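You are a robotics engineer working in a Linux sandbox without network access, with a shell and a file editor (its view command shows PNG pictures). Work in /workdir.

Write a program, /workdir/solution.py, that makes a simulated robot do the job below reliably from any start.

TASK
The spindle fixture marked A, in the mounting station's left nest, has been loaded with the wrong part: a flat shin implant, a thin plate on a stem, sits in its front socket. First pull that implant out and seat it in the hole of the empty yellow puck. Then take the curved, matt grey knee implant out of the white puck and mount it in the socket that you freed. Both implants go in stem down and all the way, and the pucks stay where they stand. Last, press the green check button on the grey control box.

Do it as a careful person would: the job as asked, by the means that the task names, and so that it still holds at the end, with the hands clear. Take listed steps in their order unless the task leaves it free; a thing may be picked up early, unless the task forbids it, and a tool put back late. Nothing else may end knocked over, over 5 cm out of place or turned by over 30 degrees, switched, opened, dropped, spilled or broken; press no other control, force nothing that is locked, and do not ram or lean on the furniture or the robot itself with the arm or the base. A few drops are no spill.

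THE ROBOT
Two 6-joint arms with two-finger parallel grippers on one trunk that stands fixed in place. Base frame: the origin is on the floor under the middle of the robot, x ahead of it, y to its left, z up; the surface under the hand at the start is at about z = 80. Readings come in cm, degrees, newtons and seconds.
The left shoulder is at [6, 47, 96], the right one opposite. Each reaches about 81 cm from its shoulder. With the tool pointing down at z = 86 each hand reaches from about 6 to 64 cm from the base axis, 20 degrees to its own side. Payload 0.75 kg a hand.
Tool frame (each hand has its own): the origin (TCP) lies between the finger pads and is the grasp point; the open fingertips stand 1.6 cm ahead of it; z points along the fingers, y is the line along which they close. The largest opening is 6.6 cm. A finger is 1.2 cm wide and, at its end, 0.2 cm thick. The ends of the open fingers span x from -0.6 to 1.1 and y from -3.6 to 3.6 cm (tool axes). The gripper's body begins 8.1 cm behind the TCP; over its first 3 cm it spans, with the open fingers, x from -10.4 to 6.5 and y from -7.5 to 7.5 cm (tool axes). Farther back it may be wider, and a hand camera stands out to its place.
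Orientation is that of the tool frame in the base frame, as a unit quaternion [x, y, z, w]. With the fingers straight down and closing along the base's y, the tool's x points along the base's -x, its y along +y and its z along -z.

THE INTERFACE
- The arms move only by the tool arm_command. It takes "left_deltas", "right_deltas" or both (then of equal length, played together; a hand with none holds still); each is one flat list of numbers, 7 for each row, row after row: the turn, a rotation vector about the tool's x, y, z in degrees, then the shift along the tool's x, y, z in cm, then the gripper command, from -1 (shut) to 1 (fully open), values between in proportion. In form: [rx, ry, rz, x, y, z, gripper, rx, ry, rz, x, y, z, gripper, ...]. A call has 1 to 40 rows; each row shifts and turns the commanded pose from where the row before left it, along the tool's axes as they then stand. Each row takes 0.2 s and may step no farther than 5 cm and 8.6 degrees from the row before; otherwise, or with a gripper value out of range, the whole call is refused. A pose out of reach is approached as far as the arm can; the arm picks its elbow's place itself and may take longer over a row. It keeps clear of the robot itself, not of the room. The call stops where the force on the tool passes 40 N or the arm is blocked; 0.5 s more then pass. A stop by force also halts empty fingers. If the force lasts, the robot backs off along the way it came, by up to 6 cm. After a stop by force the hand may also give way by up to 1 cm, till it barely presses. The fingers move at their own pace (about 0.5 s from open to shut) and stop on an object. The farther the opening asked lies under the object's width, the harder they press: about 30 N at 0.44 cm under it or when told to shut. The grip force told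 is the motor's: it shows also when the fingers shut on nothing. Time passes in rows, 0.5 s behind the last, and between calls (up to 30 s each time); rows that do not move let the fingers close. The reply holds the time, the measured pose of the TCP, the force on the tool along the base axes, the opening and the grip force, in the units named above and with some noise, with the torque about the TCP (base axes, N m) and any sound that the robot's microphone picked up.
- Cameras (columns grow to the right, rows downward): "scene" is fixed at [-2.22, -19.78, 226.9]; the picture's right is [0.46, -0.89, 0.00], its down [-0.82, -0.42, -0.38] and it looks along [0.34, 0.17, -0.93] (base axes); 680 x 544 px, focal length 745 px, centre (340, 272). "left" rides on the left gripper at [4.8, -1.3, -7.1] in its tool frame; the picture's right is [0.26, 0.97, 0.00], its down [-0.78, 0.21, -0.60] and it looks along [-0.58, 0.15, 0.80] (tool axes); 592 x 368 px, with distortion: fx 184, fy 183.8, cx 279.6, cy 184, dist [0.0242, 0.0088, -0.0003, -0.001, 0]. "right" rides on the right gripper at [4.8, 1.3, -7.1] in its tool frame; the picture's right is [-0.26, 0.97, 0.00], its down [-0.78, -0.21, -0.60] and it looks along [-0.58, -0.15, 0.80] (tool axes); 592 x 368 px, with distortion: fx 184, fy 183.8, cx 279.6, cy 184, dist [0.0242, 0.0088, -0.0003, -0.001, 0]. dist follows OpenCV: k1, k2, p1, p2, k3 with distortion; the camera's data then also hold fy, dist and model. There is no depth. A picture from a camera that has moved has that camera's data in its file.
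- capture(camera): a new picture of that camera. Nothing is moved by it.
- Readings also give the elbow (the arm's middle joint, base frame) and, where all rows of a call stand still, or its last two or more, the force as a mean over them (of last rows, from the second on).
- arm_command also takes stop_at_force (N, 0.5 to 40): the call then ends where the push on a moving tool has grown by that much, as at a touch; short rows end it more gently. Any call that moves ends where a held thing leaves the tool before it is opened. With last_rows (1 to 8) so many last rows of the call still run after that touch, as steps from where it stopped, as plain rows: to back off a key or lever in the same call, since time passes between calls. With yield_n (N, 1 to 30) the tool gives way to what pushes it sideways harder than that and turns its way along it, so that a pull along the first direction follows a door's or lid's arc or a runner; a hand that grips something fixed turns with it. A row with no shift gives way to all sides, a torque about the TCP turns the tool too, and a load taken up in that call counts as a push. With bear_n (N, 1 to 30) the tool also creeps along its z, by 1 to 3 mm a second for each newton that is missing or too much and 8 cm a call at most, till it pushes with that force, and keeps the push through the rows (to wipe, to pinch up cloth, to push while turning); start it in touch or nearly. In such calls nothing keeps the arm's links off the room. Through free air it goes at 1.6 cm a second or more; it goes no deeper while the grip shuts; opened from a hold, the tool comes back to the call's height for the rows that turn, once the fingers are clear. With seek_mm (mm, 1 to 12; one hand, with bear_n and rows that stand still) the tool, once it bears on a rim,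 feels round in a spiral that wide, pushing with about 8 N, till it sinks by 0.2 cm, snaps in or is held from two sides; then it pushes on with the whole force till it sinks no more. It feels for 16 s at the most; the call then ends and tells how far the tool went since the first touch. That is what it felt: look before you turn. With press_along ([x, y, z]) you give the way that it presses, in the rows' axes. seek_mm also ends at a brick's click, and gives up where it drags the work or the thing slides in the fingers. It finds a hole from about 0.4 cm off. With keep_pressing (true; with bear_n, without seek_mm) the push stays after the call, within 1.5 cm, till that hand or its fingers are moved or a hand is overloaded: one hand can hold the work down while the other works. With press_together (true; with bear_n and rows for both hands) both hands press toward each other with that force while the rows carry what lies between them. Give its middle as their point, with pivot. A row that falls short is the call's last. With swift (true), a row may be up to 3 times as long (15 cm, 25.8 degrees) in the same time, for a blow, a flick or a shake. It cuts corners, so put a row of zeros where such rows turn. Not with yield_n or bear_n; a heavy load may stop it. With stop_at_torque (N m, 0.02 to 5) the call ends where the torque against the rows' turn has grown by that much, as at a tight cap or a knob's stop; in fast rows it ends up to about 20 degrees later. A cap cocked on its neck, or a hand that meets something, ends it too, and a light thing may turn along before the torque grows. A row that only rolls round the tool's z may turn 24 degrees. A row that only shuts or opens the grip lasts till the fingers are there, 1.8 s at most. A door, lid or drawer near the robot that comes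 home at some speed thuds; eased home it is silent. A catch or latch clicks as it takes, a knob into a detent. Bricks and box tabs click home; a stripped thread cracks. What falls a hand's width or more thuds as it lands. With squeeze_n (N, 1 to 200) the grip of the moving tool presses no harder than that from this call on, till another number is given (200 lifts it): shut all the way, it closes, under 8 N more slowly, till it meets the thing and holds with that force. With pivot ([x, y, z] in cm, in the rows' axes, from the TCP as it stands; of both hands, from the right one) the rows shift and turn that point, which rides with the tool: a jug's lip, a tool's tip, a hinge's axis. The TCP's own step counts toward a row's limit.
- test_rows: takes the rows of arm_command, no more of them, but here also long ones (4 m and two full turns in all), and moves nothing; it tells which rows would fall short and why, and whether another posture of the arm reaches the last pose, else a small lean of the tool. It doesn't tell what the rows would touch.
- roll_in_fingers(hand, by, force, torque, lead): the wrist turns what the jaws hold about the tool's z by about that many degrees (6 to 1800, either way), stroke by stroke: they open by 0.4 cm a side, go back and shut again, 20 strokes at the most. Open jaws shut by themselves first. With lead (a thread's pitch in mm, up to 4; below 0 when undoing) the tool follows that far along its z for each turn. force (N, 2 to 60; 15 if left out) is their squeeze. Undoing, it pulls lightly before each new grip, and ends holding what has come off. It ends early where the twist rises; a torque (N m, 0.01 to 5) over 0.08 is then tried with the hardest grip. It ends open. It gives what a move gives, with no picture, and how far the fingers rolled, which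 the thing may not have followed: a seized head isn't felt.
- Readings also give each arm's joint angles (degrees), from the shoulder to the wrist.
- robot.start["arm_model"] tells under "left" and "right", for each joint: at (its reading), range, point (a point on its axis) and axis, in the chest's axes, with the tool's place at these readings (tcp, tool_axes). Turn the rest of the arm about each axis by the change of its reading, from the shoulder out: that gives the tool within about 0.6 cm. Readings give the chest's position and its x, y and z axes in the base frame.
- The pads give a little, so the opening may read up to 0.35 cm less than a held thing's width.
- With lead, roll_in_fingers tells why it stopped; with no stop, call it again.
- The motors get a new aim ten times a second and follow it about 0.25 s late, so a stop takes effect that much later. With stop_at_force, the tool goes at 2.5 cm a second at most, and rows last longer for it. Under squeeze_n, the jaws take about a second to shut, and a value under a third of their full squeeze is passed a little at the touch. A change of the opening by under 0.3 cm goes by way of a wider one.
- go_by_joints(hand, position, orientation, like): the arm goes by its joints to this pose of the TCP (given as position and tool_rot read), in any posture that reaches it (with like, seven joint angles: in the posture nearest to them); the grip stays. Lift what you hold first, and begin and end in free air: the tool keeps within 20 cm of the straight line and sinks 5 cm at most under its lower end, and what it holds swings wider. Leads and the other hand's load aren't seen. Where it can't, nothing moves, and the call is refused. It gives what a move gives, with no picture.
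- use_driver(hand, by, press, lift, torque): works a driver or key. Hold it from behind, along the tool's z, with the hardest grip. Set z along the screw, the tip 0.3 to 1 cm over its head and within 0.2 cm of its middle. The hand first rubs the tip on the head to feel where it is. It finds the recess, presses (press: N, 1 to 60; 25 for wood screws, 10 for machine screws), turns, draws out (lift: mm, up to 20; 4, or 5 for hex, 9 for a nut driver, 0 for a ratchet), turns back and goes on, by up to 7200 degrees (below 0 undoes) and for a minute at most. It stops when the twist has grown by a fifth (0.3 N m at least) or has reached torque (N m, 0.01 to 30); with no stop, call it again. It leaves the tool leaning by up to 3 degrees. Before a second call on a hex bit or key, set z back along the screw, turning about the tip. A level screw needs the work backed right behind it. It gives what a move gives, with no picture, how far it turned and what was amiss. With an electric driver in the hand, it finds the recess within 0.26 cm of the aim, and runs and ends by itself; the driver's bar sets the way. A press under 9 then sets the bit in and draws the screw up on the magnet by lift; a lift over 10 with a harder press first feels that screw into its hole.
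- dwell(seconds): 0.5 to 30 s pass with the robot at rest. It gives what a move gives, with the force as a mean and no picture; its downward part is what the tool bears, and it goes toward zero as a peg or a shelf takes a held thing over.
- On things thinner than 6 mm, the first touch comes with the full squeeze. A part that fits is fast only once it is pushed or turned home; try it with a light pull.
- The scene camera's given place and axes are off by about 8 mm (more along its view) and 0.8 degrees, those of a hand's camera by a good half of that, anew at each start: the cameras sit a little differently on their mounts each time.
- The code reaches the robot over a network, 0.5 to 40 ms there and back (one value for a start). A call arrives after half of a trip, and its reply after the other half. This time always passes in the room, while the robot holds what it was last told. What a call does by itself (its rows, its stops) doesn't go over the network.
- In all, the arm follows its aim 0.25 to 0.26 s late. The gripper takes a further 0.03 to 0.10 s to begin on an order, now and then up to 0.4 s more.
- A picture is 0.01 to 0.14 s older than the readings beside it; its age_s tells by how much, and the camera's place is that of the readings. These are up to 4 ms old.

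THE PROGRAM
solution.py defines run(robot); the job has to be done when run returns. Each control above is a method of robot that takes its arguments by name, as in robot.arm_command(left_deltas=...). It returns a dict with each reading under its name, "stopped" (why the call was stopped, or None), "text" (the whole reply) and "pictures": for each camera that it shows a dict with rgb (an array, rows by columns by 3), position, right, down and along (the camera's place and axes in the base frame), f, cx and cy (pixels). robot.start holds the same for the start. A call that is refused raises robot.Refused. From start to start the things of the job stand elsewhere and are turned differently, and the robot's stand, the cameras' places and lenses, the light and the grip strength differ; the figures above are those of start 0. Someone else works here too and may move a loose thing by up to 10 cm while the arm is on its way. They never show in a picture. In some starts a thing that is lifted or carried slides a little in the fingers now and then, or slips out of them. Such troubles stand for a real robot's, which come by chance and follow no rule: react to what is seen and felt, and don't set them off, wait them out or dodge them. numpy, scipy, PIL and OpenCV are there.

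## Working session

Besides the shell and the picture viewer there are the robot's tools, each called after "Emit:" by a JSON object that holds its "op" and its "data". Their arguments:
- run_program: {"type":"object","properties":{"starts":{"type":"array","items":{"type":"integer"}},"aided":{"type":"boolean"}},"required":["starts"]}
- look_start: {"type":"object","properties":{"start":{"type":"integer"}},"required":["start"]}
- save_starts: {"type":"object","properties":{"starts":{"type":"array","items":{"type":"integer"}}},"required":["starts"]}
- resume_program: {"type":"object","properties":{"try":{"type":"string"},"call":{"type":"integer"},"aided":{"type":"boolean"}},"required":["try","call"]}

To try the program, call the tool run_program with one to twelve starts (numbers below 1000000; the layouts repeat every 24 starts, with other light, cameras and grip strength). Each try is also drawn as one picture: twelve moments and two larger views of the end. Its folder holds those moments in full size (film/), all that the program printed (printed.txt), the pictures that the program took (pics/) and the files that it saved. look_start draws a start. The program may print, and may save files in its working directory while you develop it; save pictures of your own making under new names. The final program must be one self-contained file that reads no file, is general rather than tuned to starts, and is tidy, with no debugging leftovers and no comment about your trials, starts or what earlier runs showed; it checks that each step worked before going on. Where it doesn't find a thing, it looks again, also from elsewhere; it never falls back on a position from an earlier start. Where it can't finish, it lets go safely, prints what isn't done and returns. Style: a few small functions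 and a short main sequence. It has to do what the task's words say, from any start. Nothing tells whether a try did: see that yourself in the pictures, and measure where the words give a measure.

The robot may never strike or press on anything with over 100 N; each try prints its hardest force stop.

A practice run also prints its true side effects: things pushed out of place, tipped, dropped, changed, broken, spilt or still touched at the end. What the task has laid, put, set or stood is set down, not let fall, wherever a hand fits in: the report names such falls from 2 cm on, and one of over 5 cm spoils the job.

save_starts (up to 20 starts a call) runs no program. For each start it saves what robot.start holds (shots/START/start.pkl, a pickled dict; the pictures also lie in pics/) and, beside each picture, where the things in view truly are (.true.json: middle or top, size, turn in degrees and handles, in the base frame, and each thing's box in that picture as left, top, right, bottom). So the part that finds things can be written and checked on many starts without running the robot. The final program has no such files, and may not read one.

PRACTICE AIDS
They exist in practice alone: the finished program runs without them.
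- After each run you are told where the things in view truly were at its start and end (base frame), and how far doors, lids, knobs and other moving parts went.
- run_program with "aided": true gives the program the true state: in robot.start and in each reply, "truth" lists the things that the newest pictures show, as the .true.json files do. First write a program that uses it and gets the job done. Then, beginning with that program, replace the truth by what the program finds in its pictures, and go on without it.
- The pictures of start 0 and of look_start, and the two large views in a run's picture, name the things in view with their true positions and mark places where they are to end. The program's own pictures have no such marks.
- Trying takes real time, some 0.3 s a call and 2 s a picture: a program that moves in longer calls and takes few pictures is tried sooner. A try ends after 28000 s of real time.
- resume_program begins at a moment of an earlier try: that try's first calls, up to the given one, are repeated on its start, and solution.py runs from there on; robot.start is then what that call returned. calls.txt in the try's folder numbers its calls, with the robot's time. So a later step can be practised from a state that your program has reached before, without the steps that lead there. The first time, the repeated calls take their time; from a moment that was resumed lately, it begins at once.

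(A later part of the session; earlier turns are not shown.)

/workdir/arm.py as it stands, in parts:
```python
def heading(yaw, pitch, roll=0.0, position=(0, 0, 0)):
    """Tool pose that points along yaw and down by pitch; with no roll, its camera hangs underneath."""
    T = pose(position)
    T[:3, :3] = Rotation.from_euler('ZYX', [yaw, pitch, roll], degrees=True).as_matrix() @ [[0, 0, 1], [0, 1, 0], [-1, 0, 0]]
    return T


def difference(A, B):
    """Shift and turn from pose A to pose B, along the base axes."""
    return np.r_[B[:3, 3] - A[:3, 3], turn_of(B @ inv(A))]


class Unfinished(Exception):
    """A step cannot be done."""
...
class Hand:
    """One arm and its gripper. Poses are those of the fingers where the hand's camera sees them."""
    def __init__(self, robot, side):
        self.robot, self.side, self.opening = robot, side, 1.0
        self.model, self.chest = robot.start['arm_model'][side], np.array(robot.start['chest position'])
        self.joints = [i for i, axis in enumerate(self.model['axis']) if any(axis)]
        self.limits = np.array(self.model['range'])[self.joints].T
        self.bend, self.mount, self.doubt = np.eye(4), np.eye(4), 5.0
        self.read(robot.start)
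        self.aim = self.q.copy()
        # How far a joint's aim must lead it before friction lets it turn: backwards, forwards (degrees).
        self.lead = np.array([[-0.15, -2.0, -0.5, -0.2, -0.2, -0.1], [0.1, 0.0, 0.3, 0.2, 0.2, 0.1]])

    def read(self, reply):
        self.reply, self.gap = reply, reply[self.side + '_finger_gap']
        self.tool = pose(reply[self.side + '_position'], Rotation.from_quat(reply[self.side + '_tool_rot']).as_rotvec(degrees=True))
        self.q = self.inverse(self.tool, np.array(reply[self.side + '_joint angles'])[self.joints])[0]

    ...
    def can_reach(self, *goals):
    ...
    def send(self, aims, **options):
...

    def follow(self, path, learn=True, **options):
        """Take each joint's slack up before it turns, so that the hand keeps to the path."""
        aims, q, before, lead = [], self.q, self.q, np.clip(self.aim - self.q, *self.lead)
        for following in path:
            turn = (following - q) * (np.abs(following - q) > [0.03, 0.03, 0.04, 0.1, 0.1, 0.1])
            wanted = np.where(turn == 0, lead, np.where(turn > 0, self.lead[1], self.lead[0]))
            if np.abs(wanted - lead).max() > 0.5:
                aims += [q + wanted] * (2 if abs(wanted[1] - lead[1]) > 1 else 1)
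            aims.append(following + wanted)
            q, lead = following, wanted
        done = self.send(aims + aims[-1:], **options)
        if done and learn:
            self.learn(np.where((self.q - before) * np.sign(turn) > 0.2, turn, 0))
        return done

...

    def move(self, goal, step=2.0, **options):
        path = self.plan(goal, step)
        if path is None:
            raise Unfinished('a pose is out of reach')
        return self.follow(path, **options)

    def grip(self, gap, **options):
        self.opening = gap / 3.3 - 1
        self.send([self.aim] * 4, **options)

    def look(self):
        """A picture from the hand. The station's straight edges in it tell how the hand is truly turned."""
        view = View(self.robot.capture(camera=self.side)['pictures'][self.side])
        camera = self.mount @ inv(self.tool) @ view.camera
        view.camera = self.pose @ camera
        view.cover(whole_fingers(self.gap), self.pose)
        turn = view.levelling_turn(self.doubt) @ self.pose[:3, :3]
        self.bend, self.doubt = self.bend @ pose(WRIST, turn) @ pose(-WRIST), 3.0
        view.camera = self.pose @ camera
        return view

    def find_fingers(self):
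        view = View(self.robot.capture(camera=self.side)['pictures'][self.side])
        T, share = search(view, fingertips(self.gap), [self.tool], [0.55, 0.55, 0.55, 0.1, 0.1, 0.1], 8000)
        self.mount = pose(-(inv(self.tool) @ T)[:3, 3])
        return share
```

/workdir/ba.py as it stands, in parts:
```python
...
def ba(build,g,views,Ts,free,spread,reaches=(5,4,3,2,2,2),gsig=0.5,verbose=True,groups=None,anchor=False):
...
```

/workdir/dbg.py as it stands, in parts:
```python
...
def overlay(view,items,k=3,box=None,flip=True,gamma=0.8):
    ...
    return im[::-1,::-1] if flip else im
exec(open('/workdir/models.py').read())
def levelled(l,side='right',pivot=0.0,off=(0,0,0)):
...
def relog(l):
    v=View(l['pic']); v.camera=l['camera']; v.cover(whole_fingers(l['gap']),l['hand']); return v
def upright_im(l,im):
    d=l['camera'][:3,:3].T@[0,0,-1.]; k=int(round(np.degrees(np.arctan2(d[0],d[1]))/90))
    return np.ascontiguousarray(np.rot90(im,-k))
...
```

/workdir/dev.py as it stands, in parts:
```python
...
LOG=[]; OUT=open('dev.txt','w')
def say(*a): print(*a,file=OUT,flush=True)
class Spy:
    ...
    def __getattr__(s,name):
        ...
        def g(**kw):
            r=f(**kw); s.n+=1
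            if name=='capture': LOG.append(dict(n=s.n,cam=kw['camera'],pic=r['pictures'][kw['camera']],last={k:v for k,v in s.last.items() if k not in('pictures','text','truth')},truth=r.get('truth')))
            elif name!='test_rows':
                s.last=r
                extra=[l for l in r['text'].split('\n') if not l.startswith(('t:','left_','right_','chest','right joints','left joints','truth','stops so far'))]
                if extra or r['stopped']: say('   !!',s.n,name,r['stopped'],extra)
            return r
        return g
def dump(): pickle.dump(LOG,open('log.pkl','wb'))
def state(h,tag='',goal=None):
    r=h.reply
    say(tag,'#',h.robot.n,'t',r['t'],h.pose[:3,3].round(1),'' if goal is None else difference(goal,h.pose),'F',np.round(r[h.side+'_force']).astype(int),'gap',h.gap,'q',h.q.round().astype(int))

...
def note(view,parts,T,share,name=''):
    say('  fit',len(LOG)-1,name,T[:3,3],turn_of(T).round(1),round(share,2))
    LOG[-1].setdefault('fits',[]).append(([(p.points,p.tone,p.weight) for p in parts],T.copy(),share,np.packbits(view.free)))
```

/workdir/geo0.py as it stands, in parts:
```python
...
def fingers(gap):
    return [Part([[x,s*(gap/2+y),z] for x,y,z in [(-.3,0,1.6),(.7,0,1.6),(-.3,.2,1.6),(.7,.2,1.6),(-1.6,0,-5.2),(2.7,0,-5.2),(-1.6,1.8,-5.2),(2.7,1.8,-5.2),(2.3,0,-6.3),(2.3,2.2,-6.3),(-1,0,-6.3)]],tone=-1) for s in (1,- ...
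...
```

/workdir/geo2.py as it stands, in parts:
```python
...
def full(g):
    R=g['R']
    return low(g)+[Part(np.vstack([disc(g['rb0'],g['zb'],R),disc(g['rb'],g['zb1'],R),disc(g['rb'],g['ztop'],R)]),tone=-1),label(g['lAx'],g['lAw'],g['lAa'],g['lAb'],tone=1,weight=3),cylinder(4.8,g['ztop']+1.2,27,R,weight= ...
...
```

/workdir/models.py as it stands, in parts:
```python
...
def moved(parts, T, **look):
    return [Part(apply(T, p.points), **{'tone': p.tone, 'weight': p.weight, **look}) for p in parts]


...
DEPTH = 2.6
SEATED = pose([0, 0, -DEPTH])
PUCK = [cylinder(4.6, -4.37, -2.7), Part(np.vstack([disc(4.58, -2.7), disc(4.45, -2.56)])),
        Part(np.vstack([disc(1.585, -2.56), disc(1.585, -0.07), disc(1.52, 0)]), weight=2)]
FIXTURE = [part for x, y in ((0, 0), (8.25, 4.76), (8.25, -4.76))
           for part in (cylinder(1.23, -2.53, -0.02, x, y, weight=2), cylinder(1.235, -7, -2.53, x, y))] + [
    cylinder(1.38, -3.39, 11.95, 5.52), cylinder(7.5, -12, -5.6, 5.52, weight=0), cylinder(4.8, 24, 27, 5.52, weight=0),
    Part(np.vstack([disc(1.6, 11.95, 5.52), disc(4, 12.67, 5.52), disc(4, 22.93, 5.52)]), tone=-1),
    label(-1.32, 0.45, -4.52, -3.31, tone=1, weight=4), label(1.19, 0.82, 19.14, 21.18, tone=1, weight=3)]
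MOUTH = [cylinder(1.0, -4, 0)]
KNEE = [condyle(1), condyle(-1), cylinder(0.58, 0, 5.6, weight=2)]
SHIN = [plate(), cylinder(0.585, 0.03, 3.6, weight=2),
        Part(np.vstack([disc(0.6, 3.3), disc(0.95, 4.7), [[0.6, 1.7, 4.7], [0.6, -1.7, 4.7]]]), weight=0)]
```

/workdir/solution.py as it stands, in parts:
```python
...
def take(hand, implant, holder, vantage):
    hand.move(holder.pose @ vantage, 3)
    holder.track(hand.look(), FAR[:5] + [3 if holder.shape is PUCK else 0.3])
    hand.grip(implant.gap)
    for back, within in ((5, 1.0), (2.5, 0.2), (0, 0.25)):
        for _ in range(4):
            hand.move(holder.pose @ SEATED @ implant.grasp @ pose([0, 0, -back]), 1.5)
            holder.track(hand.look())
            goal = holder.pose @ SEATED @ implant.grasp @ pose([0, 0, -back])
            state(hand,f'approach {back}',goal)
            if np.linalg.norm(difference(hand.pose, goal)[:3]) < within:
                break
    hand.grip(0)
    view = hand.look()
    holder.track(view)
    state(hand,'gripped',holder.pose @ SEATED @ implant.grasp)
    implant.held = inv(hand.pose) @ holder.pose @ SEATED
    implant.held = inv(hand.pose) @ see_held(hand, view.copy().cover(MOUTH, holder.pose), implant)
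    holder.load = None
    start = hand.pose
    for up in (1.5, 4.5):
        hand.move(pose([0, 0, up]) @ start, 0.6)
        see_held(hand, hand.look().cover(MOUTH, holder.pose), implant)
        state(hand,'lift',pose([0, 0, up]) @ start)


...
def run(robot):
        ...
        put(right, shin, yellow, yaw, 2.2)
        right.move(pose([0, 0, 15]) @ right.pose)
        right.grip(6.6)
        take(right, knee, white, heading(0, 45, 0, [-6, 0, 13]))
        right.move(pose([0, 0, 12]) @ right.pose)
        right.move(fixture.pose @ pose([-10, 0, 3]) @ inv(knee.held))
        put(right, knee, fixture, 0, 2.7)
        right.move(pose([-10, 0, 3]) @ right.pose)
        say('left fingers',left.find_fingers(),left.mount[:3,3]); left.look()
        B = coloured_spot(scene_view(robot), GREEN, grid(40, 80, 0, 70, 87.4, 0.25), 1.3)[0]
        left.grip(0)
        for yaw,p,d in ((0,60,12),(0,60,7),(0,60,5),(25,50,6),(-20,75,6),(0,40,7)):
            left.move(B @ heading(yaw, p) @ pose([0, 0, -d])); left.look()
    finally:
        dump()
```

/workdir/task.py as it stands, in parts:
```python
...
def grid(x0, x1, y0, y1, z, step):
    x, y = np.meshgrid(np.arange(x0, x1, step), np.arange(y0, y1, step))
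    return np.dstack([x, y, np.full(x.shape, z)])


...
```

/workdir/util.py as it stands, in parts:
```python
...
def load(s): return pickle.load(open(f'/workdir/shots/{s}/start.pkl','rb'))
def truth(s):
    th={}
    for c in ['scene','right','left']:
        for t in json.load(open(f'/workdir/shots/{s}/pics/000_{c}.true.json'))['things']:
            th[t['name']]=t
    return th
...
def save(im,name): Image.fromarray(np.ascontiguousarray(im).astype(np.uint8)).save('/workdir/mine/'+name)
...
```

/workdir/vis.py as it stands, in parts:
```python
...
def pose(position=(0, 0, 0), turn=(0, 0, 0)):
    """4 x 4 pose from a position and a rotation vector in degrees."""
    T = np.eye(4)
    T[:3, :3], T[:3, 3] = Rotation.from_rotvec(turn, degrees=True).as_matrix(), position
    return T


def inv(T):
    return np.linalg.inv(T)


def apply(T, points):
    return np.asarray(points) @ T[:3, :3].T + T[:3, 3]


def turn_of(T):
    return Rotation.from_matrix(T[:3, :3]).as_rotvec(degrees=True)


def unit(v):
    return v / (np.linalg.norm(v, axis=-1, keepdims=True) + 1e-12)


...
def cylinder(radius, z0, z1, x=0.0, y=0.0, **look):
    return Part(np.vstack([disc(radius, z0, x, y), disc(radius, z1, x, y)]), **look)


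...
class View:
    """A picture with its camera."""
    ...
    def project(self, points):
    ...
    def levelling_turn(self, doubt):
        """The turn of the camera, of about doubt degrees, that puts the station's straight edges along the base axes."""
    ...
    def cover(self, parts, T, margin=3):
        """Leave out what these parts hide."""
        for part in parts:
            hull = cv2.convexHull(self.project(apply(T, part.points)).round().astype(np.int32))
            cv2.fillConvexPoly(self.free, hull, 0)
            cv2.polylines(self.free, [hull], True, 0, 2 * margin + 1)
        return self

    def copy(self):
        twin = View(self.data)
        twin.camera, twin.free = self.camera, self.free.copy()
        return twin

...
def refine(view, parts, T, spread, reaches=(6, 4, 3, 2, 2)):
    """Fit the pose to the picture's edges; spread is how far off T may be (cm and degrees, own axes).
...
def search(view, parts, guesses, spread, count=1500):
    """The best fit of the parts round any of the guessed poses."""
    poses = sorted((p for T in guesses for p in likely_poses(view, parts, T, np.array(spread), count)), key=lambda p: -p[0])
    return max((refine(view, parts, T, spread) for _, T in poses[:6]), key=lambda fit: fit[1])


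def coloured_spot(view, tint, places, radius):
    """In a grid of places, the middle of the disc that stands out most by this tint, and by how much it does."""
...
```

View /workdir/mine/a.png

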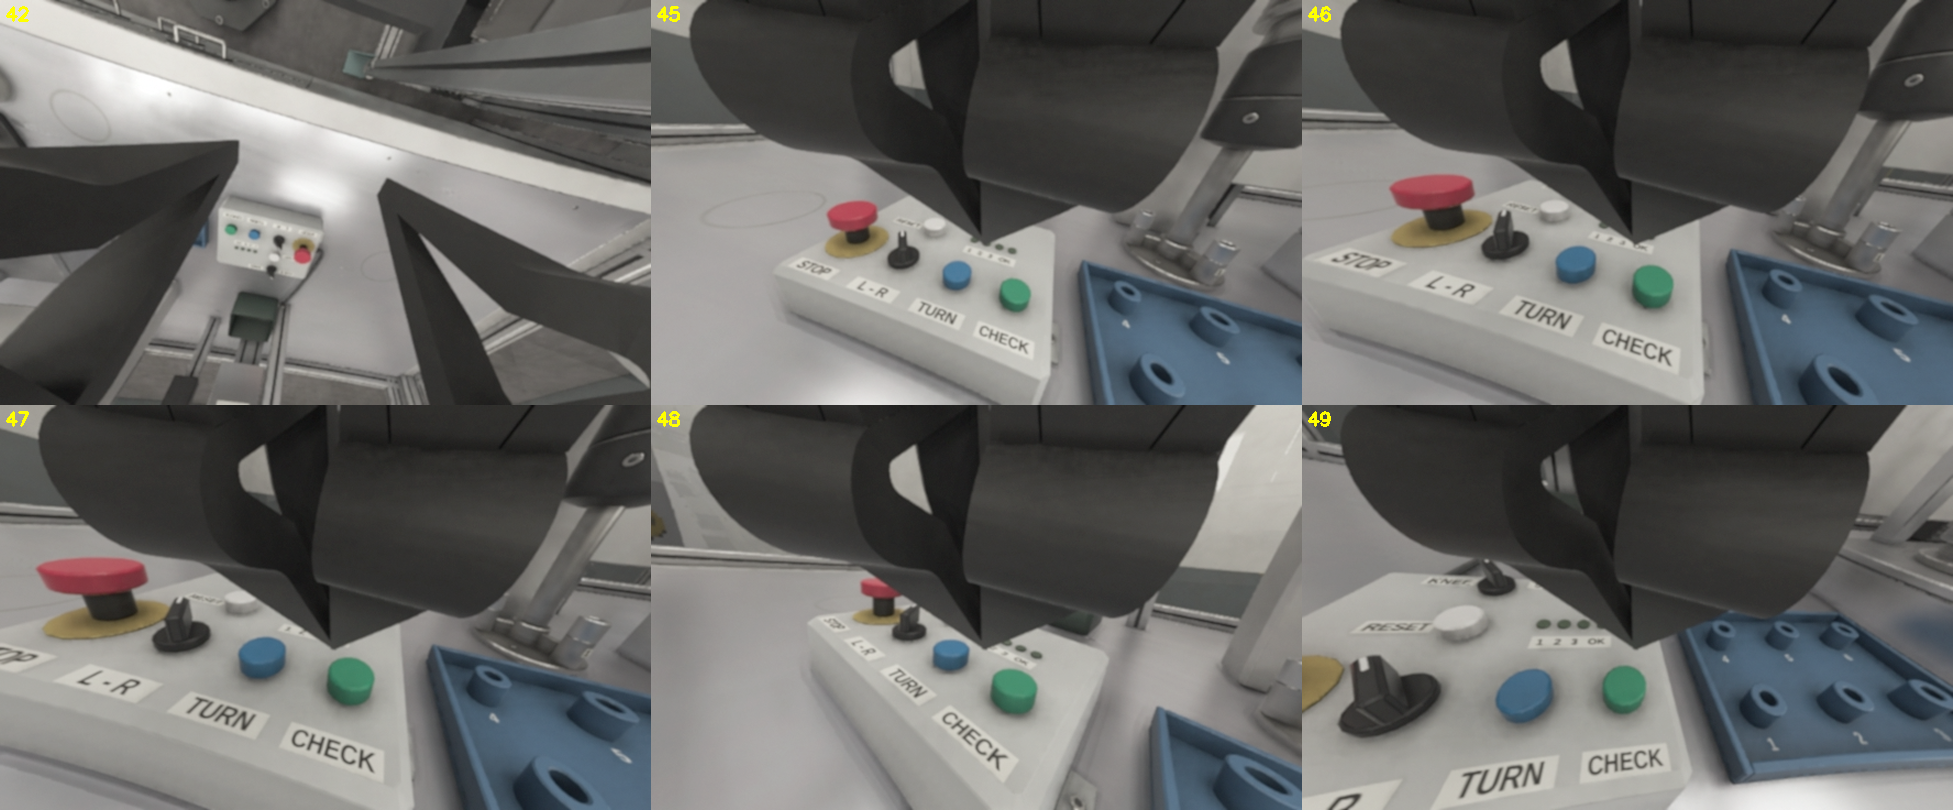

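View /workdir/runs/012_start1/film.png

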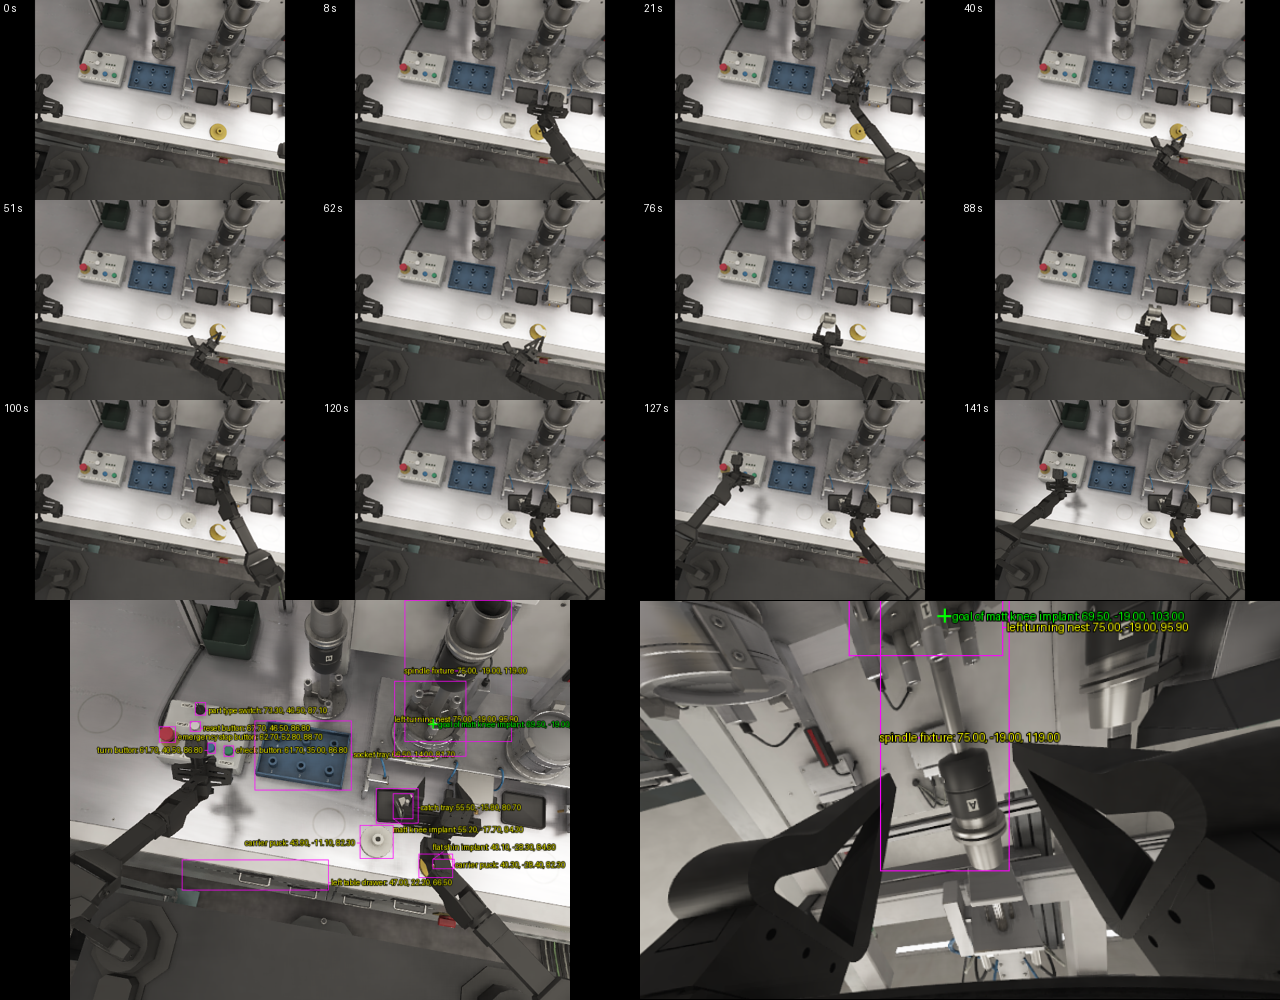

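```bash
cd /workdir && python -c "
from util import *
th=truth(1)
for k,t in th.items():
    print({a:b for a,b in t.items() if a not in('box','box_in_picture')})
" | cut -c1-260; cat geo7.py | head -40
```

```text
{'name': 'flat shin implant', 'centre': [69.4, -19.0, 105.6], 'size': [7.0, 4.3, 5.2], 'yaw': -90.0, 'tilt': 0, 'foot_top_z': [103.0, 108.2]}
{'name': 'yellow puck socket', 'top': [40.5, -28.4, 82.0], 'size': [1.4, 1.4], 'yaw': -93.0}
{'name': 'matt knee implant', 'centre': [44.0, -11.0, 85.9], 'size': [6.0, 5.7, 7.8], 'yaw': -90.0, 'tilt': 0, 'foot_top_z': [82.0, 89.8]}
{'name': 'fixture A socket 1', 'top': [69.5, -19.0, 103.0], 'size': [1.4, 1.4], 'yaw': -90.0}
{'name': 'check button', 'centre': [61.7, 35.0, 86.8], 'handles': [[61.7, 35.0, 87.4]], 'moves': 'slides', 'axis': [0.0, 0.0, -1.0], 'now': -0.0, 'shut_open': [0.0, 0.5]}
{'name': 'carrier puck', 'centre': [40.5, -28.4, 82.3], 'size': [9.2, 9.2, 4.6], 'yaw': -93.0, 'tilt': 0, 'foot_top_z': [80.0, 84.6]}
{'name': 'emergency stop button', 'centre': [62.7, 52.8, 88.7], 'handles': [[62.7, 52.8, 89.3]], 'moves': 'slides', 'axis': [0.0, 0.0, -1.0], 'now': 0.0, 'shut_open': [0.0, 0.9]}
{'name': 'nest selector switch', 'centre': [62.0, 46.5, 87.1], 'handles': [[62.0, 46.5, 87.8]], 'moves': 'turns', 'axis': [0.0, 0.0, -1.0], 'pivot': [62.0, 46.5, 86.1], 'now': -40.0, 'shut_open': [-40.0, 40.0]}
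{'name': 'turn button', 'centre': [61.7, 40.5, 86.8], 'handles': [[61.7, 40.5, 87.4]], 'moves': 'slides', 'axis': [0.0, 0.0, -1.0], 'now': -0.0, 'shut_open': [0.0, 0.5]}
from ba import *
def shin(g):
    a=np.linspace(0,2*np.pi,48,endpoint=False); c,s=np.cos(a),np.sin(a)
    e=np.where(c>0,g['er'],g['ef'])
    x=g['px']+np.where(c>0,g['ar'],g['af'])*np.sign(c)*np.abs(c)**e; y=g['b']*np.sign(s)*np.abs(s)**e
    return [Part(np.vstack([np.c_[x,y,0*x+z] for z in (g['z0'],g['z1'])])),cylinder(g['rs'],0,3.4,weight=2),
      Part(np.vstack([disc(g['rs'],3.4),disc(g['rs'],g['z0']),[[g['fx'],g['fy']*k,g['z0']] for k in (1,-1)],[[g['fx2'],0.55*k,g['fz']] for k in (1,-1)]]),weight=0)]
def fixture(g):
    P=[]
    for x,y in ((0,0),(g['sx'],g['sy']),(g['sx'],-g['sy'])):
        P+=[Part(np.vstack([disc(g['r1'],-g['h1'],x,y),disc(g['r1'],-g['c1'],x,y),disc(g['r1']-g['c1'],0,x,y)]),weight=2),cylinder(g['r2'],-7,-g['h1'],x,y)]
    return P+[cylinder(g['rsh'],g['zs'],g['zb0'],g['ax']),cylinder(7.5,-12,-5.6,5.5,weight=0),cylinder(4.8,24,27,5.5,weight=0),
      Part(np.vstack([disc(1.6,g['zb0'],g['ax']),disc(g['rB'],g['zb1'],g['ax']),disc(g['rB'],g['zb2'],g['ax'])]),tone=-1),
      label(g['l1x'],g['l1w'],g['l1a'],g['l1b'],tone=1,weight=4),label(g['l2x'],g['l2w'],g['l2a'],g['l2b'],tone=1,weight=3)]
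def build(g): return fixture(g)+(moved(shin(g),SEATED) if g.get('shin',1) else [])
g=dict(er=0.9,ef=1.0,px=0.0,ar=2.05,af=2.25,b=3.5,z0=4.7,z1=5.2,rs=0.57,fx=0.6,fy=1.7,fx2=0.2,fz=3.2,sx=8.25,sy=4.763,r1=1.23,h1=2.51,c1=0.1,r2=1.235,rsh=1.39,zs=-3.2,zb0=11.94,ax=5.5,rB=4.01,zb1=12.66,zb2=22.83,
  l1x=-1.3,l1w=0.456,l1a=-4.5,l1b=-3.29,l2x=1.3,l2w=0.82,l2a=19.05,l2b=21.09)
if __name__=='__main__':
    V=[];Ts=[]
    for r,idx in [('006_start0',range(1,15)),('006_start1',range(1,15))]:
        L=pickle.load(open(f'runs/{r}/log.pkl','rb')); off=[-0.39,-0.32,0.55] if r[-1]=='0' else [0,0,0]
        for i in idx:
            v=levelled(L[i],pivot=20,off=off); T,sh=search(v,build(g),[pose([69.5,-19,105.6])],[1.3,1.3,1,.1,.1,.3],6000); del v.edge_layers; V.append(v); Ts.append(T)
    L=pickle.load(open('runs/010_start0/log.pkl','rb'))
    for i in (2,3,4,5,7,9,10): V.append(relog(L[i])); Ts.append(L[i]['fits'][0][1])
    F=Ts[-1]
    for i in (15,16):
        v=relog(L[i]); v.cover(shin(g),L[i]['fits'][0][1]); v.extra=dict(shin=0); V.append(v); Ts.append(search(v,fixture(g),[F],[.3,.3,.3,.1,.1,.3])[0])
    L=pickle.load(open('runs/011_start0/log.pkl','rb')); held=inv(L[37]['hand'])@L[37]['fits'][0][1]
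    for i in (38,39,41):
        v=relog(L[i]); v.cover(KNEE,L[i]['hand']@held,8); v.extra=dict(shin=0); V.append(v); Ts.append(L[i]['fits'][0][1])
    g,Ts=ba(build,g,V,Ts,[k for k in g if k not in('sy','fx','fy','fx2','fz')],[.5,.5,.5,.3,.3,.3],gsig=0.2,reaches=(4,3,2,2,2,2,2))
    pickle.dump((g,V,Ts),open('mine/geo7.pkl','wb'))
    print(np.array([turn_of(T) for T in Ts]).mean(0))
    ims=[]
    for i,k in ((11,4),(12,4),(20,4),(28,4),(32,3),(33,3),(36,3),(37,3)):
        v=V[i]; im=overlay(v,[(build({**g,**getattr(v,'extra',{})}),Ts[i])],k,None,flip=False); c=v.project(apply(Ts[i],[1,0,0]))*k
        im=cv2.getRectSubPix(im,(460,460),(float(round(c[0])),float(round(c[1])))); ims.append(upright_im(dict(camera=v.camera),im))
    save(grid(ims,4),'a.png')
```

```bash
cd /workdir && cat > geo8.py <<'E'
from ba import *
def build(g):
    P=[cylinder(g['r'],-g['h'],0,0,y,weight=2) for y in (0,5.5)]
    P+=[cylinder(g['rr'],-g['h'],g['zr'],6,11.5,tone=1),cylinder(g['re'],g['e0'],g['e1'],1,17.8),cylinder(g['rn'],-g['h'],g['e0'],1,17.8,tone=-1),cylinder(g['ry'],-g['h']-0.004,-g['h'],1,17.8)]
    return P
g=dict(r=1.1,h=1.2,rr=1.1,zr=0,re=2.0,e0=1.0,e1=1.9,rn=1.0,ry=3.0)
L=pickle.load(open('runs/012_start1/log.pkl','rb'))
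V=[];Ts=[]
for i in range(45,50):
    v=relog(L[i]); T,sh=search(v,build(g),[pose([61.7,35,87.4])],[1.3,1.3,1,.1,.1,.3],8000); del v.edge_layers; V.append(v); Ts.append(T); print(T[:3,3],sh)
g,Ts=ba(build,g,V,Ts,list(g),[.5,.5,.5,.3,.3,.3],gsig=0.3,reaches=(6,5,4,3,2,2,2,2,2))
for T in Ts: print(T[:3,3],turn_of(T))
ims=[]
for v,T in zip(V,Ts):
    k=3; im=overlay(v,[(build(g),T)],k,None,flip=False); c=v.project(apply(T,[0,7,0]))*k
    im=cv2.getRectSubPix(im,(900,400),(float(round(c[0])),float(round(c[1])))); ims.append(upright_im(dict(camera=v.camera),im))
save(grid(ims[:4],2),'a.png')
E
python geo8.py
```

```text
[60.82 33.5  87.45] 0.4168291703502748
[60.85 33.77 87.43] 0.3916916302375407
[60.94 33.75 87.32] 0.36264262186265855
[60.83 33.48 87.04] 0.3881672478876546
[60.61 33.97 87.6 ] 0.3648608278317991
{'r': 1.314, 'h': 1.062, 'rr': 1.331, 'zr': 0.019, 're': 1.998, 'e0': 1.522, 'e1': 1.515, 'rn': 1.061, 'ry': 2.938} [0.84 0.8  0.78 0.8  0.85]
[61.04 33.72 87.17] [-0.54 -0.34  0.01]
[60.95 34.   87.19] [-0.16 -0.35  0.05]
[60.96 33.98 87.21] [-0.21 -0.34  0.12]
[60.72 33.69 87.07] [-0.83 -0.33 -0.24]
[60.98 34.09 87.2 ] [ 0.22 -0.42  0.26]
```

View /workdir/mine/a.png

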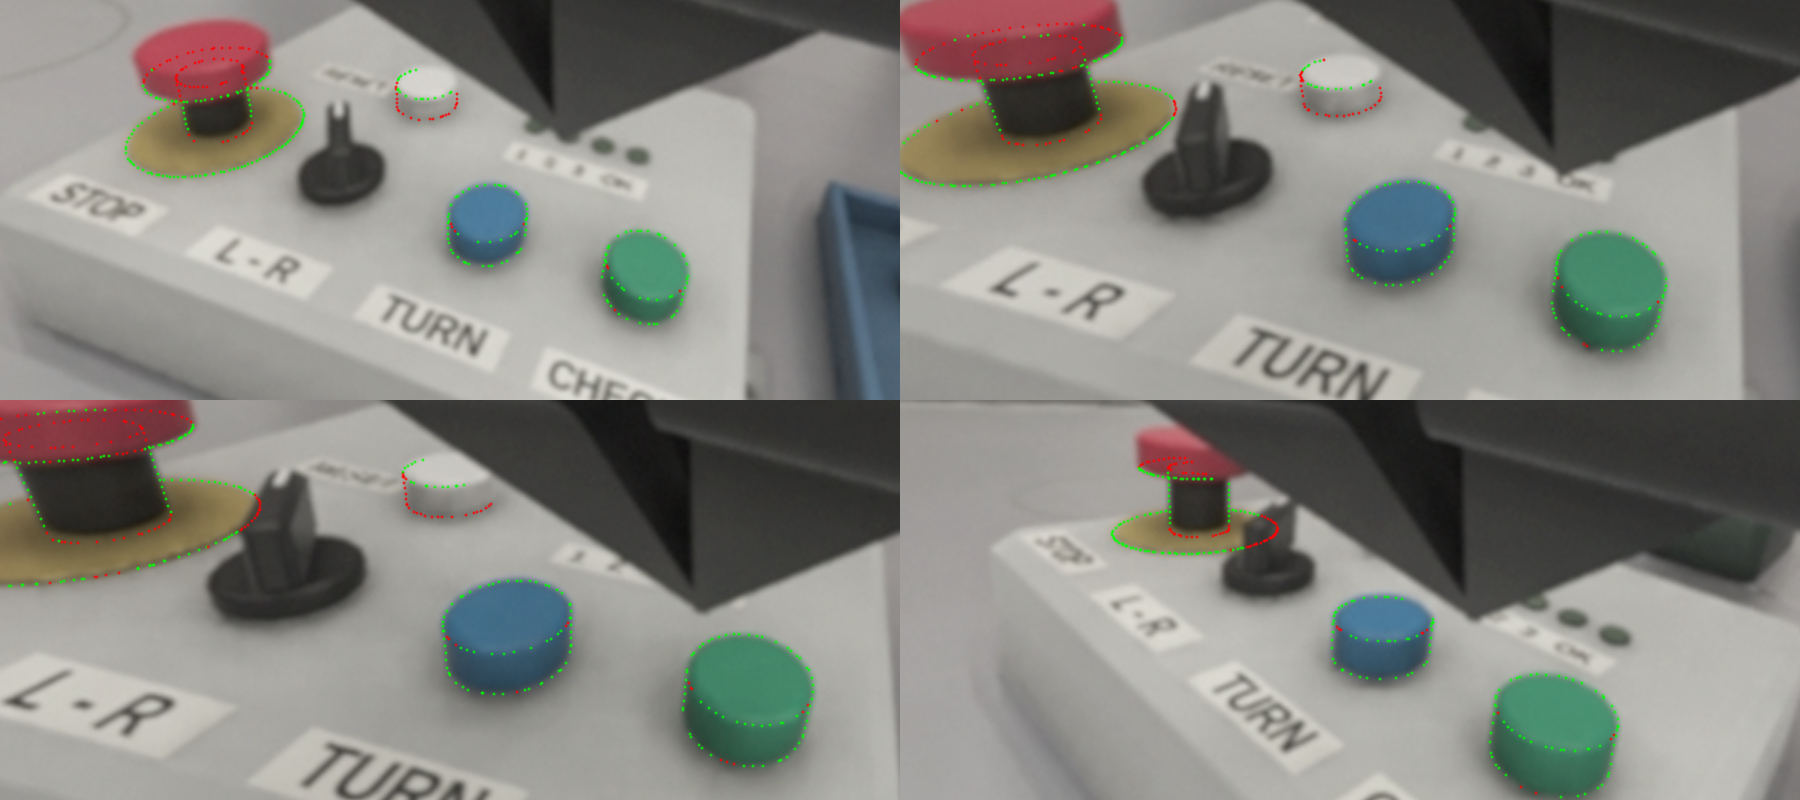

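```bash
cd /workdir && sed -i "s/^g=dict.*/g=dict(r=1.3,h=1.1,rr=1.3,zr=0,re=2.0,e0=1.5,e1=2.5,rn=1.05,ry=2.95)/; s/,tone=1),cylinder(g\['re'\]/),cylinder(g['re']/" geo8.py && python geo8.py
```

```text
[61.07 33.71 87.14] 0.7666537871036352
[60.95 34.   87.2 ] 0.6904948528146729
[60.99 33.99 87.17] 0.6264881121577974
[60.77 33.71 87.03] 0.661709864373631
[60.93 34.08 87.29] 0.7885530849566558
{'r': 1.313, 'h': 1.069, 'rr': 1.338, 'zr': 0.024, 're': 2.055, 'e0': 1.53, 'e1': 2.723, 'rn': 1.057, 'ry': 2.937} [0.83 0.78 0.77 0.8  0.85]
[61.06 33.72 87.15] [-0.49 -0.32  0.08]
[60.97 34.01 87.18] [-0.06 -0.33  0.13]
[60.96 33.98 87.2 ] [-0.18 -0.36  0.13]
[60.73 33.69 87.07] [-0.82 -0.36 -0.23]
[60.98 34.09 87.2 ] [ 0.25 -0.25  0.27]
```

```bash
cd /workdir && python - <<'E'
s=open('models.py').read()
s=s.replace("MOUTH = [","""PANEL = [cylinder(1.31, -1.07, 0, weight=2), cylinder(1.31, -1.07, 0, 0, 5.5, weight=2), cylinder(2.05, 1.53, 2.72, 1, 17.8),
         cylinder(1.05, -1.07, 1.53, 1, 17.8, tone=-1), cylinder(2.94, -1.08, -1.07, 1, 17.8)]
MOUTH = [""")
open('models.py','w').write(s)
s=open('arm.py').read()
a=s.index("    def follow("); b=s.index("    def move(")
s=s[:a]+'''    def follow(self, path, touching=False, **options):
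        """Take each joint's slack up before it turns, so that the hand keeps to the path."""
        aims, q, before, lead = [], self.q, self.q, np.clip(self.aim - self.q, *self.lead)
        for following in path:
            turn = (following - q) * (np.abs(following - q) > [0.03, 0.03, 0.04, 0.1, 0.1, 0.1])
            wanted = np.where(turn == 0, lead, np.where(turn > 0, self.lead[1], self.lead[0]))
            if np.abs(wanted - lead).max() > 0.5:
                aims += [q + wanted] * (2 if abs(wanted[1] - lead[1]) > 1 else 1)
            aims.append(following + wanted)
            q, lead = following, wanted
        done = self.send(aims + aims[-1:], **options)
        CTRL.append(dict(side=self.side,before=before,want=q,aim=self.aim,q=self.q,turn=turn,lead=self.lead.copy(),touching=touching,done=done,gap=self.gap,n=len(path)))
        if done and not touching:
            self.learn(np.sign(turn), np.abs(self.q - before) > 0.15)
        return done

    def learn(self, way, turned):
        """A joint at rest lies within its slack, and one that has just turned lies at the end of it."""
        trail = self.aim - self.q
        end = np.where(way > 0, self.lead[1], self.lead[0])
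        shift = np.where((way != 0) & (turned | (way * (trail - end) > 0)), 0.7 * (trail - end), 0)
        self.lead += shift * np.where([way < 0, way > 0], 1, 0.5)
        self.lead[1] = np.maximum(*self.lead)

'''+s[b:]
s=s.replace("[[-0.15, -2.0, -0.5, -0.2, -0.2, -0.1], [0.1, 0.0, 0.3, 0.2, 0.2, 0.1]]","[[-0.1, -1.8, -0.4, -0.2, -0.2, -0.1], [0.1, -0.1, 0.2, 0.2, 0.2, 0.1]]")
open('arm.py','w').write(s)
s=open('dev.py').read()
s=s.replace("LOG=[];","LOG=[]; CTRL=[];").replace("def dump(): pickle.dump(LOG,open('log.pkl','wb'))","def dump(): pickle.dump(LOG,open('log.pkl','wb')); pickle.dump(CTRL,open('ctrl.pkl','wb'))")
s=s.replace("say('   !!',s.n,name,r['stopped'],extra)","say('   !!',s.n,name,extra)")
open('dev.py','w').write(s)
E
cat > task.py <<'E'


YELLOW, GREEN = [[1, 0, -1], [0, 1, -1]], [[-1, 1, 0], [0, 1, -1]]
NEAR, FAR = [0.35, 0.35, 0.35, 0.15, 0.15, 0.2], [1.3, 1.3, 1.3, 0.15, 0.15, 0.3]
PARK = heading(10, 45, 0, [28, -58, 112])


class Lost(Unfinished):
    """A thing is not where it was last seen."""


def grid(x0, x1, y0, y1, z, step):
    x, y = np.meshgrid(np.arange(x0, x1, step), np.arange(y0, y1, step))
    return np.dstack([x, y, np.full(x.shape, z)])


def scene_view(robot):
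    view = View(robot.capture(camera='scene')['pictures']['scene'])
    eye = view.camera[:3, 3]
    view.camera = pose(eye, view.levelling_turn(1.0)) @ pose(-eye) @ view.camera
    return view


class Implant:
    def __init__(self, name, parts, grasp, width, gap):
        self.name, self.parts, self.grasp, self.width, self.gap = name, parts, grasp, width, gap
        self.pinch = grasp @ pose([0.4, 0, 1.2])
        self.pinched_parts = moved(parts, inv(self.pinch))
        self.held = None

    def sight(self, hand, view):
        """Its pose in this picture; it may have slid between the fingers."""
        if hand.gap < self.width - 0.3:
            raise Unfinished(f'the {self.name} slipped out of the fingers')
        T, share = refine(view, self.parts, hand.pose @ self.held, [0.15, 0.15, 0.15, 2, 2, 2])
        slid, slid_share = search(view, self.pinched_parts, [hand.pose @ self.held @ self.pinch], [0.5, 0.05, 0.5, 1, 8, 1], 4000)
        say('    slip',difference(hand.pose @ self.held,T),round(share,2),'| slid',difference(hand.pose @ self.held,slid @ inv(self.pinch)),round(slid_share,2))
        if slid_share > share + 0.06:
            T, share = slid @ inv(self.pinch), slid_share
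            self.held = inv(hand.pose) @ T
            say('    ADOPTED')
        note(view,self.parts,T,share,self.name)
        return T


class Holder:
    def __init__(self, name, parts, area, tint=None, load=None):
        self.name, self.shape, self.area, self.tint, self.load = name, parts, area, tint, load
        self.pose = None

    @property
    def parts(self):
        return self.shape + (moved(self.load.parts, SEATED) if self.load else [])

    def spot(self, view):
        if self.tint:
            drop, radius = (2.1, 4.6) if self.shape is PUCK else (0, 1.3)
            self.pose = pose([0, 0, drop]) @ coloured_spot(view, self.tint, grid(*self.area, 0.25) - [0, 0, drop], radius)[0]
        else:
            self.pose, share = search(view, self.parts, [pose(p) for p in grid(*self.area, 12).reshape(-1, 3)], [3, 3, 0.3, 0.1, 0.1, 0.3], 3000)
        say('spot',self.name,self.pose[:3,3])

    def track(self, view, spread=NEAR):
        T, share = search(view, self.parts, [self.pose], spread, 1500 if spread is NEAR else 8000)
        note(view,self.parts,T,share,self.name)
        if share < 0.55:
            if spread is NEAR:
                return self.track(view, FAR)
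            raise Lost(f'the {self.name} is not to be seen')
        self.pose = T


def take(hand, implant, holder, vantage):
    hand.move(holder.pose @ vantage, 3)
    holder.track(hand.look(), FAR[:5] + [3 if holder.shape is PUCK else 0.3])
    hand.grip(implant.gap)
    for back, within in ((6, 1.0), (4, 1.0), (2, 0.25), (0, 0.25)):
        for _ in range(4):
            hand.move(holder.pose @ SEATED @ implant.grasp @ pose([0, 0, -back]), 1.5)
            holder.track(hand.look())
            goal = holder.pose @ SEATED @ implant.grasp @ pose([0, 0, -back])
            state(hand,f'approach {back}',goal)
            if np.linalg.norm(difference(hand.pose, goal)[:3]) < within:
                break
    hand.grip(0)
    view = hand.look()
    holder.track(view)
    state(hand,'gripped',holder.pose @ SEATED @ implant.grasp)
    implant.held = inv(hand.pose) @ holder.pose @ SEATED
    implant.held = inv(hand.pose) @ implant.sight(hand, view.copy().cover(MOUTH, holder.pose))
    holder.load = None
    start = hand.pose
    for up in (1.5, 3.0, 4.5):
        hand.move(pose([0, 0, up]) @ start, 0.6, touching=True)
        tip = implant.sight(hand, hand.look().cover(MOUTH, holder.pose))
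        state(hand,'lift',pose([0, 0, up]) @ start)


def observe(hand, implant, holder, spread=NEAR):
    view = hand.look()
    holder.track(view.copy().cover(implant.parts, hand.pose @ implant.held), spread)
    return implant.sight(hand, view.cover(MOUTH, holder.pose))


def put(hand, implant, holder, yaw, lead_in, depth):
    def go(place, spread=NEAR):
        nonlocal tip
        hand.move(holder.pose @ pose(turn=[0, 0, yaw]) @ pose(place) @ inv(tip) @ hand.pose, 1 if place[2] > 1 else 0.5, touching=place[2] < 0)
        tip = observe(hand, implant, holder, spread)
        off = inv(holder.pose @ pose(turn=[0, 0, yaw]) @ pose(place)) @ tip
        state(hand,f'put {np.round(place,2)} off {off[:3,3]} {turn_of(off).round(1)}')
        return off[:3, 3]
    tip = hand.pose @ implant.held
    go(lead_in[0], FAR)
    for place in lead_in[1:]:
        go(place)
    for x, y in ((0, 0), (0, 0), (0.15, 0), (-0.15, 0), (0, 0.15), (0, -0.15), (0.3, 0), (-0.3, 0)):
        go([x, y, 1.3])
        for _ in range(3):
            if np.linalg.norm(go([x, y, 0.5])[:2]) < 0.13:
                break
        if go([x, y, -0.7])[2] < 0.35:
            break
    else:
        raise Unfinished(f'the {implant.name} does not go into the {holder.name}')
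    go([x, y, -1.5])
    go([x, y, -depth])
    hand.grip(min(implant.gap + 1.4, 6.6))
    hand.move(pose(-6 * unit(hand.pose[:3, 2] * [1, 1, 0])) @ hand.pose, 1)
    for k in range(2):
        if k: hand.move(holder.pose @ heading(yaw, 35, -60 * (implant.gap < 5)) @ pose([0, 0, -12]), 2)
        view = hand.look()
        holder.track(view.copy().cover(implant.parts, holder.pose @ pose([0, 0, -DEPTH], [0, 0, yaw])), [.6,.6,.6,.15,.15,.2])
        T, share = search(view.cover(MOUTH, holder.pose), implant.parts, [holder.pose @ pose([0, 0, 0.6-DEPTH], [0, 0, yaw])], [0.04, 0.04, 0.6, 0.5, 0.5, 6])
        note(view,implant.parts,T,share,implant.name); say('SEATED?',difference(holder.pose,T))
    holder.load = implant


def press(hand, panel):
    hand.grip(0)
    def over(height):
        return panel.pose @ pose([0, 0, height]) @ heading(0, 60) @ pose([-0.4, 0, -1.6])
    hand.move(over(8) @ pose([0, 0, -3]), 3)
    panel.track(hand.look(), FAR)
    for height in (4, 2, 0.8, -1.5, 3, 8):
        hand.move(over(height), 0.5 if height < 2 else 1.5, touching=height < 0)
        panel.track(hand.look())
        state(hand,f'press {height}',over(height))


def run(robot):
    robot = Spy(robot)
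    try:
        right, left = Hand(robot, 'right'), Hand(robot, 'left')
        shin = Implant('shin', SHIN, pose([-1.1, 0, 4.95]) @ heading(0, 4, -90) @ pose([0, 0, -1.6]), 0.5, 2.6)
        knee = Implant('knee', KNEE, pose([0, 0, 4.97]) @ heading(0, 20) @ pose([-1.4, 0, -3.0]), 6.0, 6.6)
        fixture = Holder('fixture', FIXTURE, (60, 80, -40, 5, 105.6), load=shin)
        yellow = Holder('yellow', PUCK, (24, 70, -65, 10, 84.6), YELLOW)
        white = Holder('white', PUCK, (36, 62, -40, 15, 84.6), load=knee)
        panel = Holder('panel', PANEL, (40, 80, 0, 70, 87.4), GREEN)
        view = scene_view(robot)
        for holder in (fixture, yellow, white, panel):
            holder.spot(view)
        say('fingers',right.find_fingers(),right.mount[:3,3]); right.look()
        right.move(fixture.pose @ heading(0, 30, 0, [-18, -3, 8]), 3)
        take(right, shin, fixture, heading(0, 0, -90, [-10, 0, 4]))
        right.move(pose([-10, 0, 1]) @ right.pose)
        for attempt in range(3):
          try:
            for yaw in sorted(range(-70, 20, 10), key=lambda yaw: abs(yaw + 32)):
                goal = yellow.pose @ pose([0, 0, -DEPTH], [0, 0, yaw]) @ inv(shin.held)
                body = apply(goal, [[x, 0, z] for x in (-10.4, -5, 0, 6.5) for z in (-8, -13, -19)])
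                clear = np.linalg.norm(body - white.pose[:3, 3], axis=1).min()
                ok = clear > 7.5 and right.can_reach(pose([0, 0, 13]) @ goal, goal, goal @ pose([0, 0, -6]))
                say('yaw',yaw,clear,ok)
                if ok:
                    break
            right.move(pose([0, 0, 13]) @ goal)
            put(right, shin, yellow, yaw, [[0, 0, 5], [0, 0, 2.5]], 2.2)
            break
          except Lost as e:
            say('LOST',e); right.move(pose([0,0,12])@right.pose); P=right.pose; right.move(pose([30,-58,110]-P[:3,3])@P); view=scene_view(robot); yellow.spot(view); white.spot(view)
        right.move(pose([0, 0, 10]) @ right.pose)
        right.grip(6.6)
        for attempt in range(3):
          try:
            take(right, knee, white, heading(0, 45, 0, [-6, 0, 13]))
            break
          except Lost as e:
            say('LOST',e); right.move(pose([0,0,8])@right.pose); right.move(PARK); white.spot(scene_view(robot))
        right.move(pose([0, 0, 12]) @ right.pose)
        right.move(fixture.pose @ pose([-12, 0, 2.5]) @ inv(knee.held))
        put(right, knee, fixture, 0, [[-8, 0, 2.5], [-3, 0, 2.2], [-0.5, 0, 2]], 2.8)
        right.move(PARK, 3)
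        say('left fingers',left.find_fingers(),left.mount[:3,3]); left.look()
        press(left, panel)
    except Unfinished as e:
        print('UNFINISHED',e); say('UNFINISHED',e)
    finally:
        dump()
E
cat > mk.sh <<'E'
cd /workdir && cat vis.py models.py arm.py dev.py task.py > solution.py && python -m py_compile solution.py
E
sh mk.sh
```

```text
(no output)
```

Emit:
{"op": "run_program", "data": {"starts": [1]}}

```text
start 1: the program ran to its end; ended at 107 s after 92 calls; force stops 0; side effects: tibial is still touched; picture: runs/013_start1/film.png
truly, at the start (base frame, cm): flat shin implant middle [69.4, -19.0, 105.6], turned -90.0 degrees; yellow puck socket top [40.5, -28.4, 82.0], turned -93.0 degrees; matt knee implant middle [44.0, -11.0, 85.9], turned -90.0 degrees; fixture A socket 1 top [69.5, -19.0, 103.0], turned -90.0 degrees; check button middle [61.7, 35.0, 86.8], slid to -0.0 (shut 0.0, open 0.5); carrier puck middle [40.5, -28.4, 82.3], turned -93.0 degrees; emergency stop button middle [62.7, 52.8, 88.7], slid to 0.0 (shut 0.0, open 0.9); nest selector switch middle [62.0, 46.5, 87.1], turned to -40.0 degrees (shut -40.0, open 40.0); turn button middle [61.7, 40.5, 86.8], slid to -0.0 (shut 0.0, open 0.5)
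truly, at the end (base frame, cm): flat shin implant middle [39.7, -28.0, 87.2], turned -120.0 degrees; yellow puck socket top [40.6, -28.3, 82.0], turned -93.0 degrees; matt knee implant middle [44.0, -11.0, 85.9], turned -90.0 degrees; fixture A socket 1 top [69.5, -19.0, 103.0], turned -90.0 degrees; check button middle [61.7, 35.0, 86.8], slid to -0.0 (shut 0.0, open 0.5); carrier puck middle [40.6, -28.3, 82.3], turned -93.0 degrees; carrier puck middle [44.0, -11.0, 82.3], turned -90.0 degrees; middle table drawer middle [47.0, -24.3, 66.5], slid to 0.0 (shut 0.0, open 38.0); catch tray middle [60.5, -20.0, 80.7], turned -90.0 degrees; catch tray middle [60.5, -52.0, 80.7], turned -90.0 degrees; left turning nest middle [75.0, -19.0, 95.9], turned to -0.0 degrees (shut 0.0, open 360.0); emergency stop button middle [62.7, 52.8, 88.7], slid to 0.0 (shut 0.0, open 0.9); nest selector switch middle [62.0, 46.5, 87.1], turned to -40.0 degrees (shut -40.0, open 40.0); turn button middle [61.7, 40.5, 86.8], slid to -0.0 (shut 0.0, open 0.5); right turning nest middle [75.0, -51.0, 95.9], turned to 0.0 degrees (shut 0.0, open 360.0)
truly, parts that move: check button slides from 0 (shut) to 5 (open) mm: -0 at the start, -0 to -0 on the way, -0 at the end; emergency stop button slides from 0 (shut) to 9 (open) mm: 0 at the start, 0 to 0 on the way, 0 at the end; nest selector switch turns from -40 (shut) to 40 (open) degrees: -40 at the start, -40 to -40 on the way, -40 at the end; turn button slides from 0 (shut) to 5 (open) mm: -0 at the start, -0 to -0 on the way, -0 at the end; left turning nest turns from 0 (shut) to 360 (open) degrees: -0 at the start, -0 to -0 on the way, -0 at the end; right turning nest turns from 0 (shut) to 360 (open) degrees: 0 at the start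, 0 to 0 on the way, 0 at the end; hold-down plate slides from 0 (shut) to 80 (open) mm: -0 at the start, -0 to -0 on the way, -0 at the end; middle table drawer slides from 0 (shut) to 380 (open) mm: 0 at the start, 0 to 0 on the way, 0 at the end
UNFINISHED the shin does not go into the yellow
```

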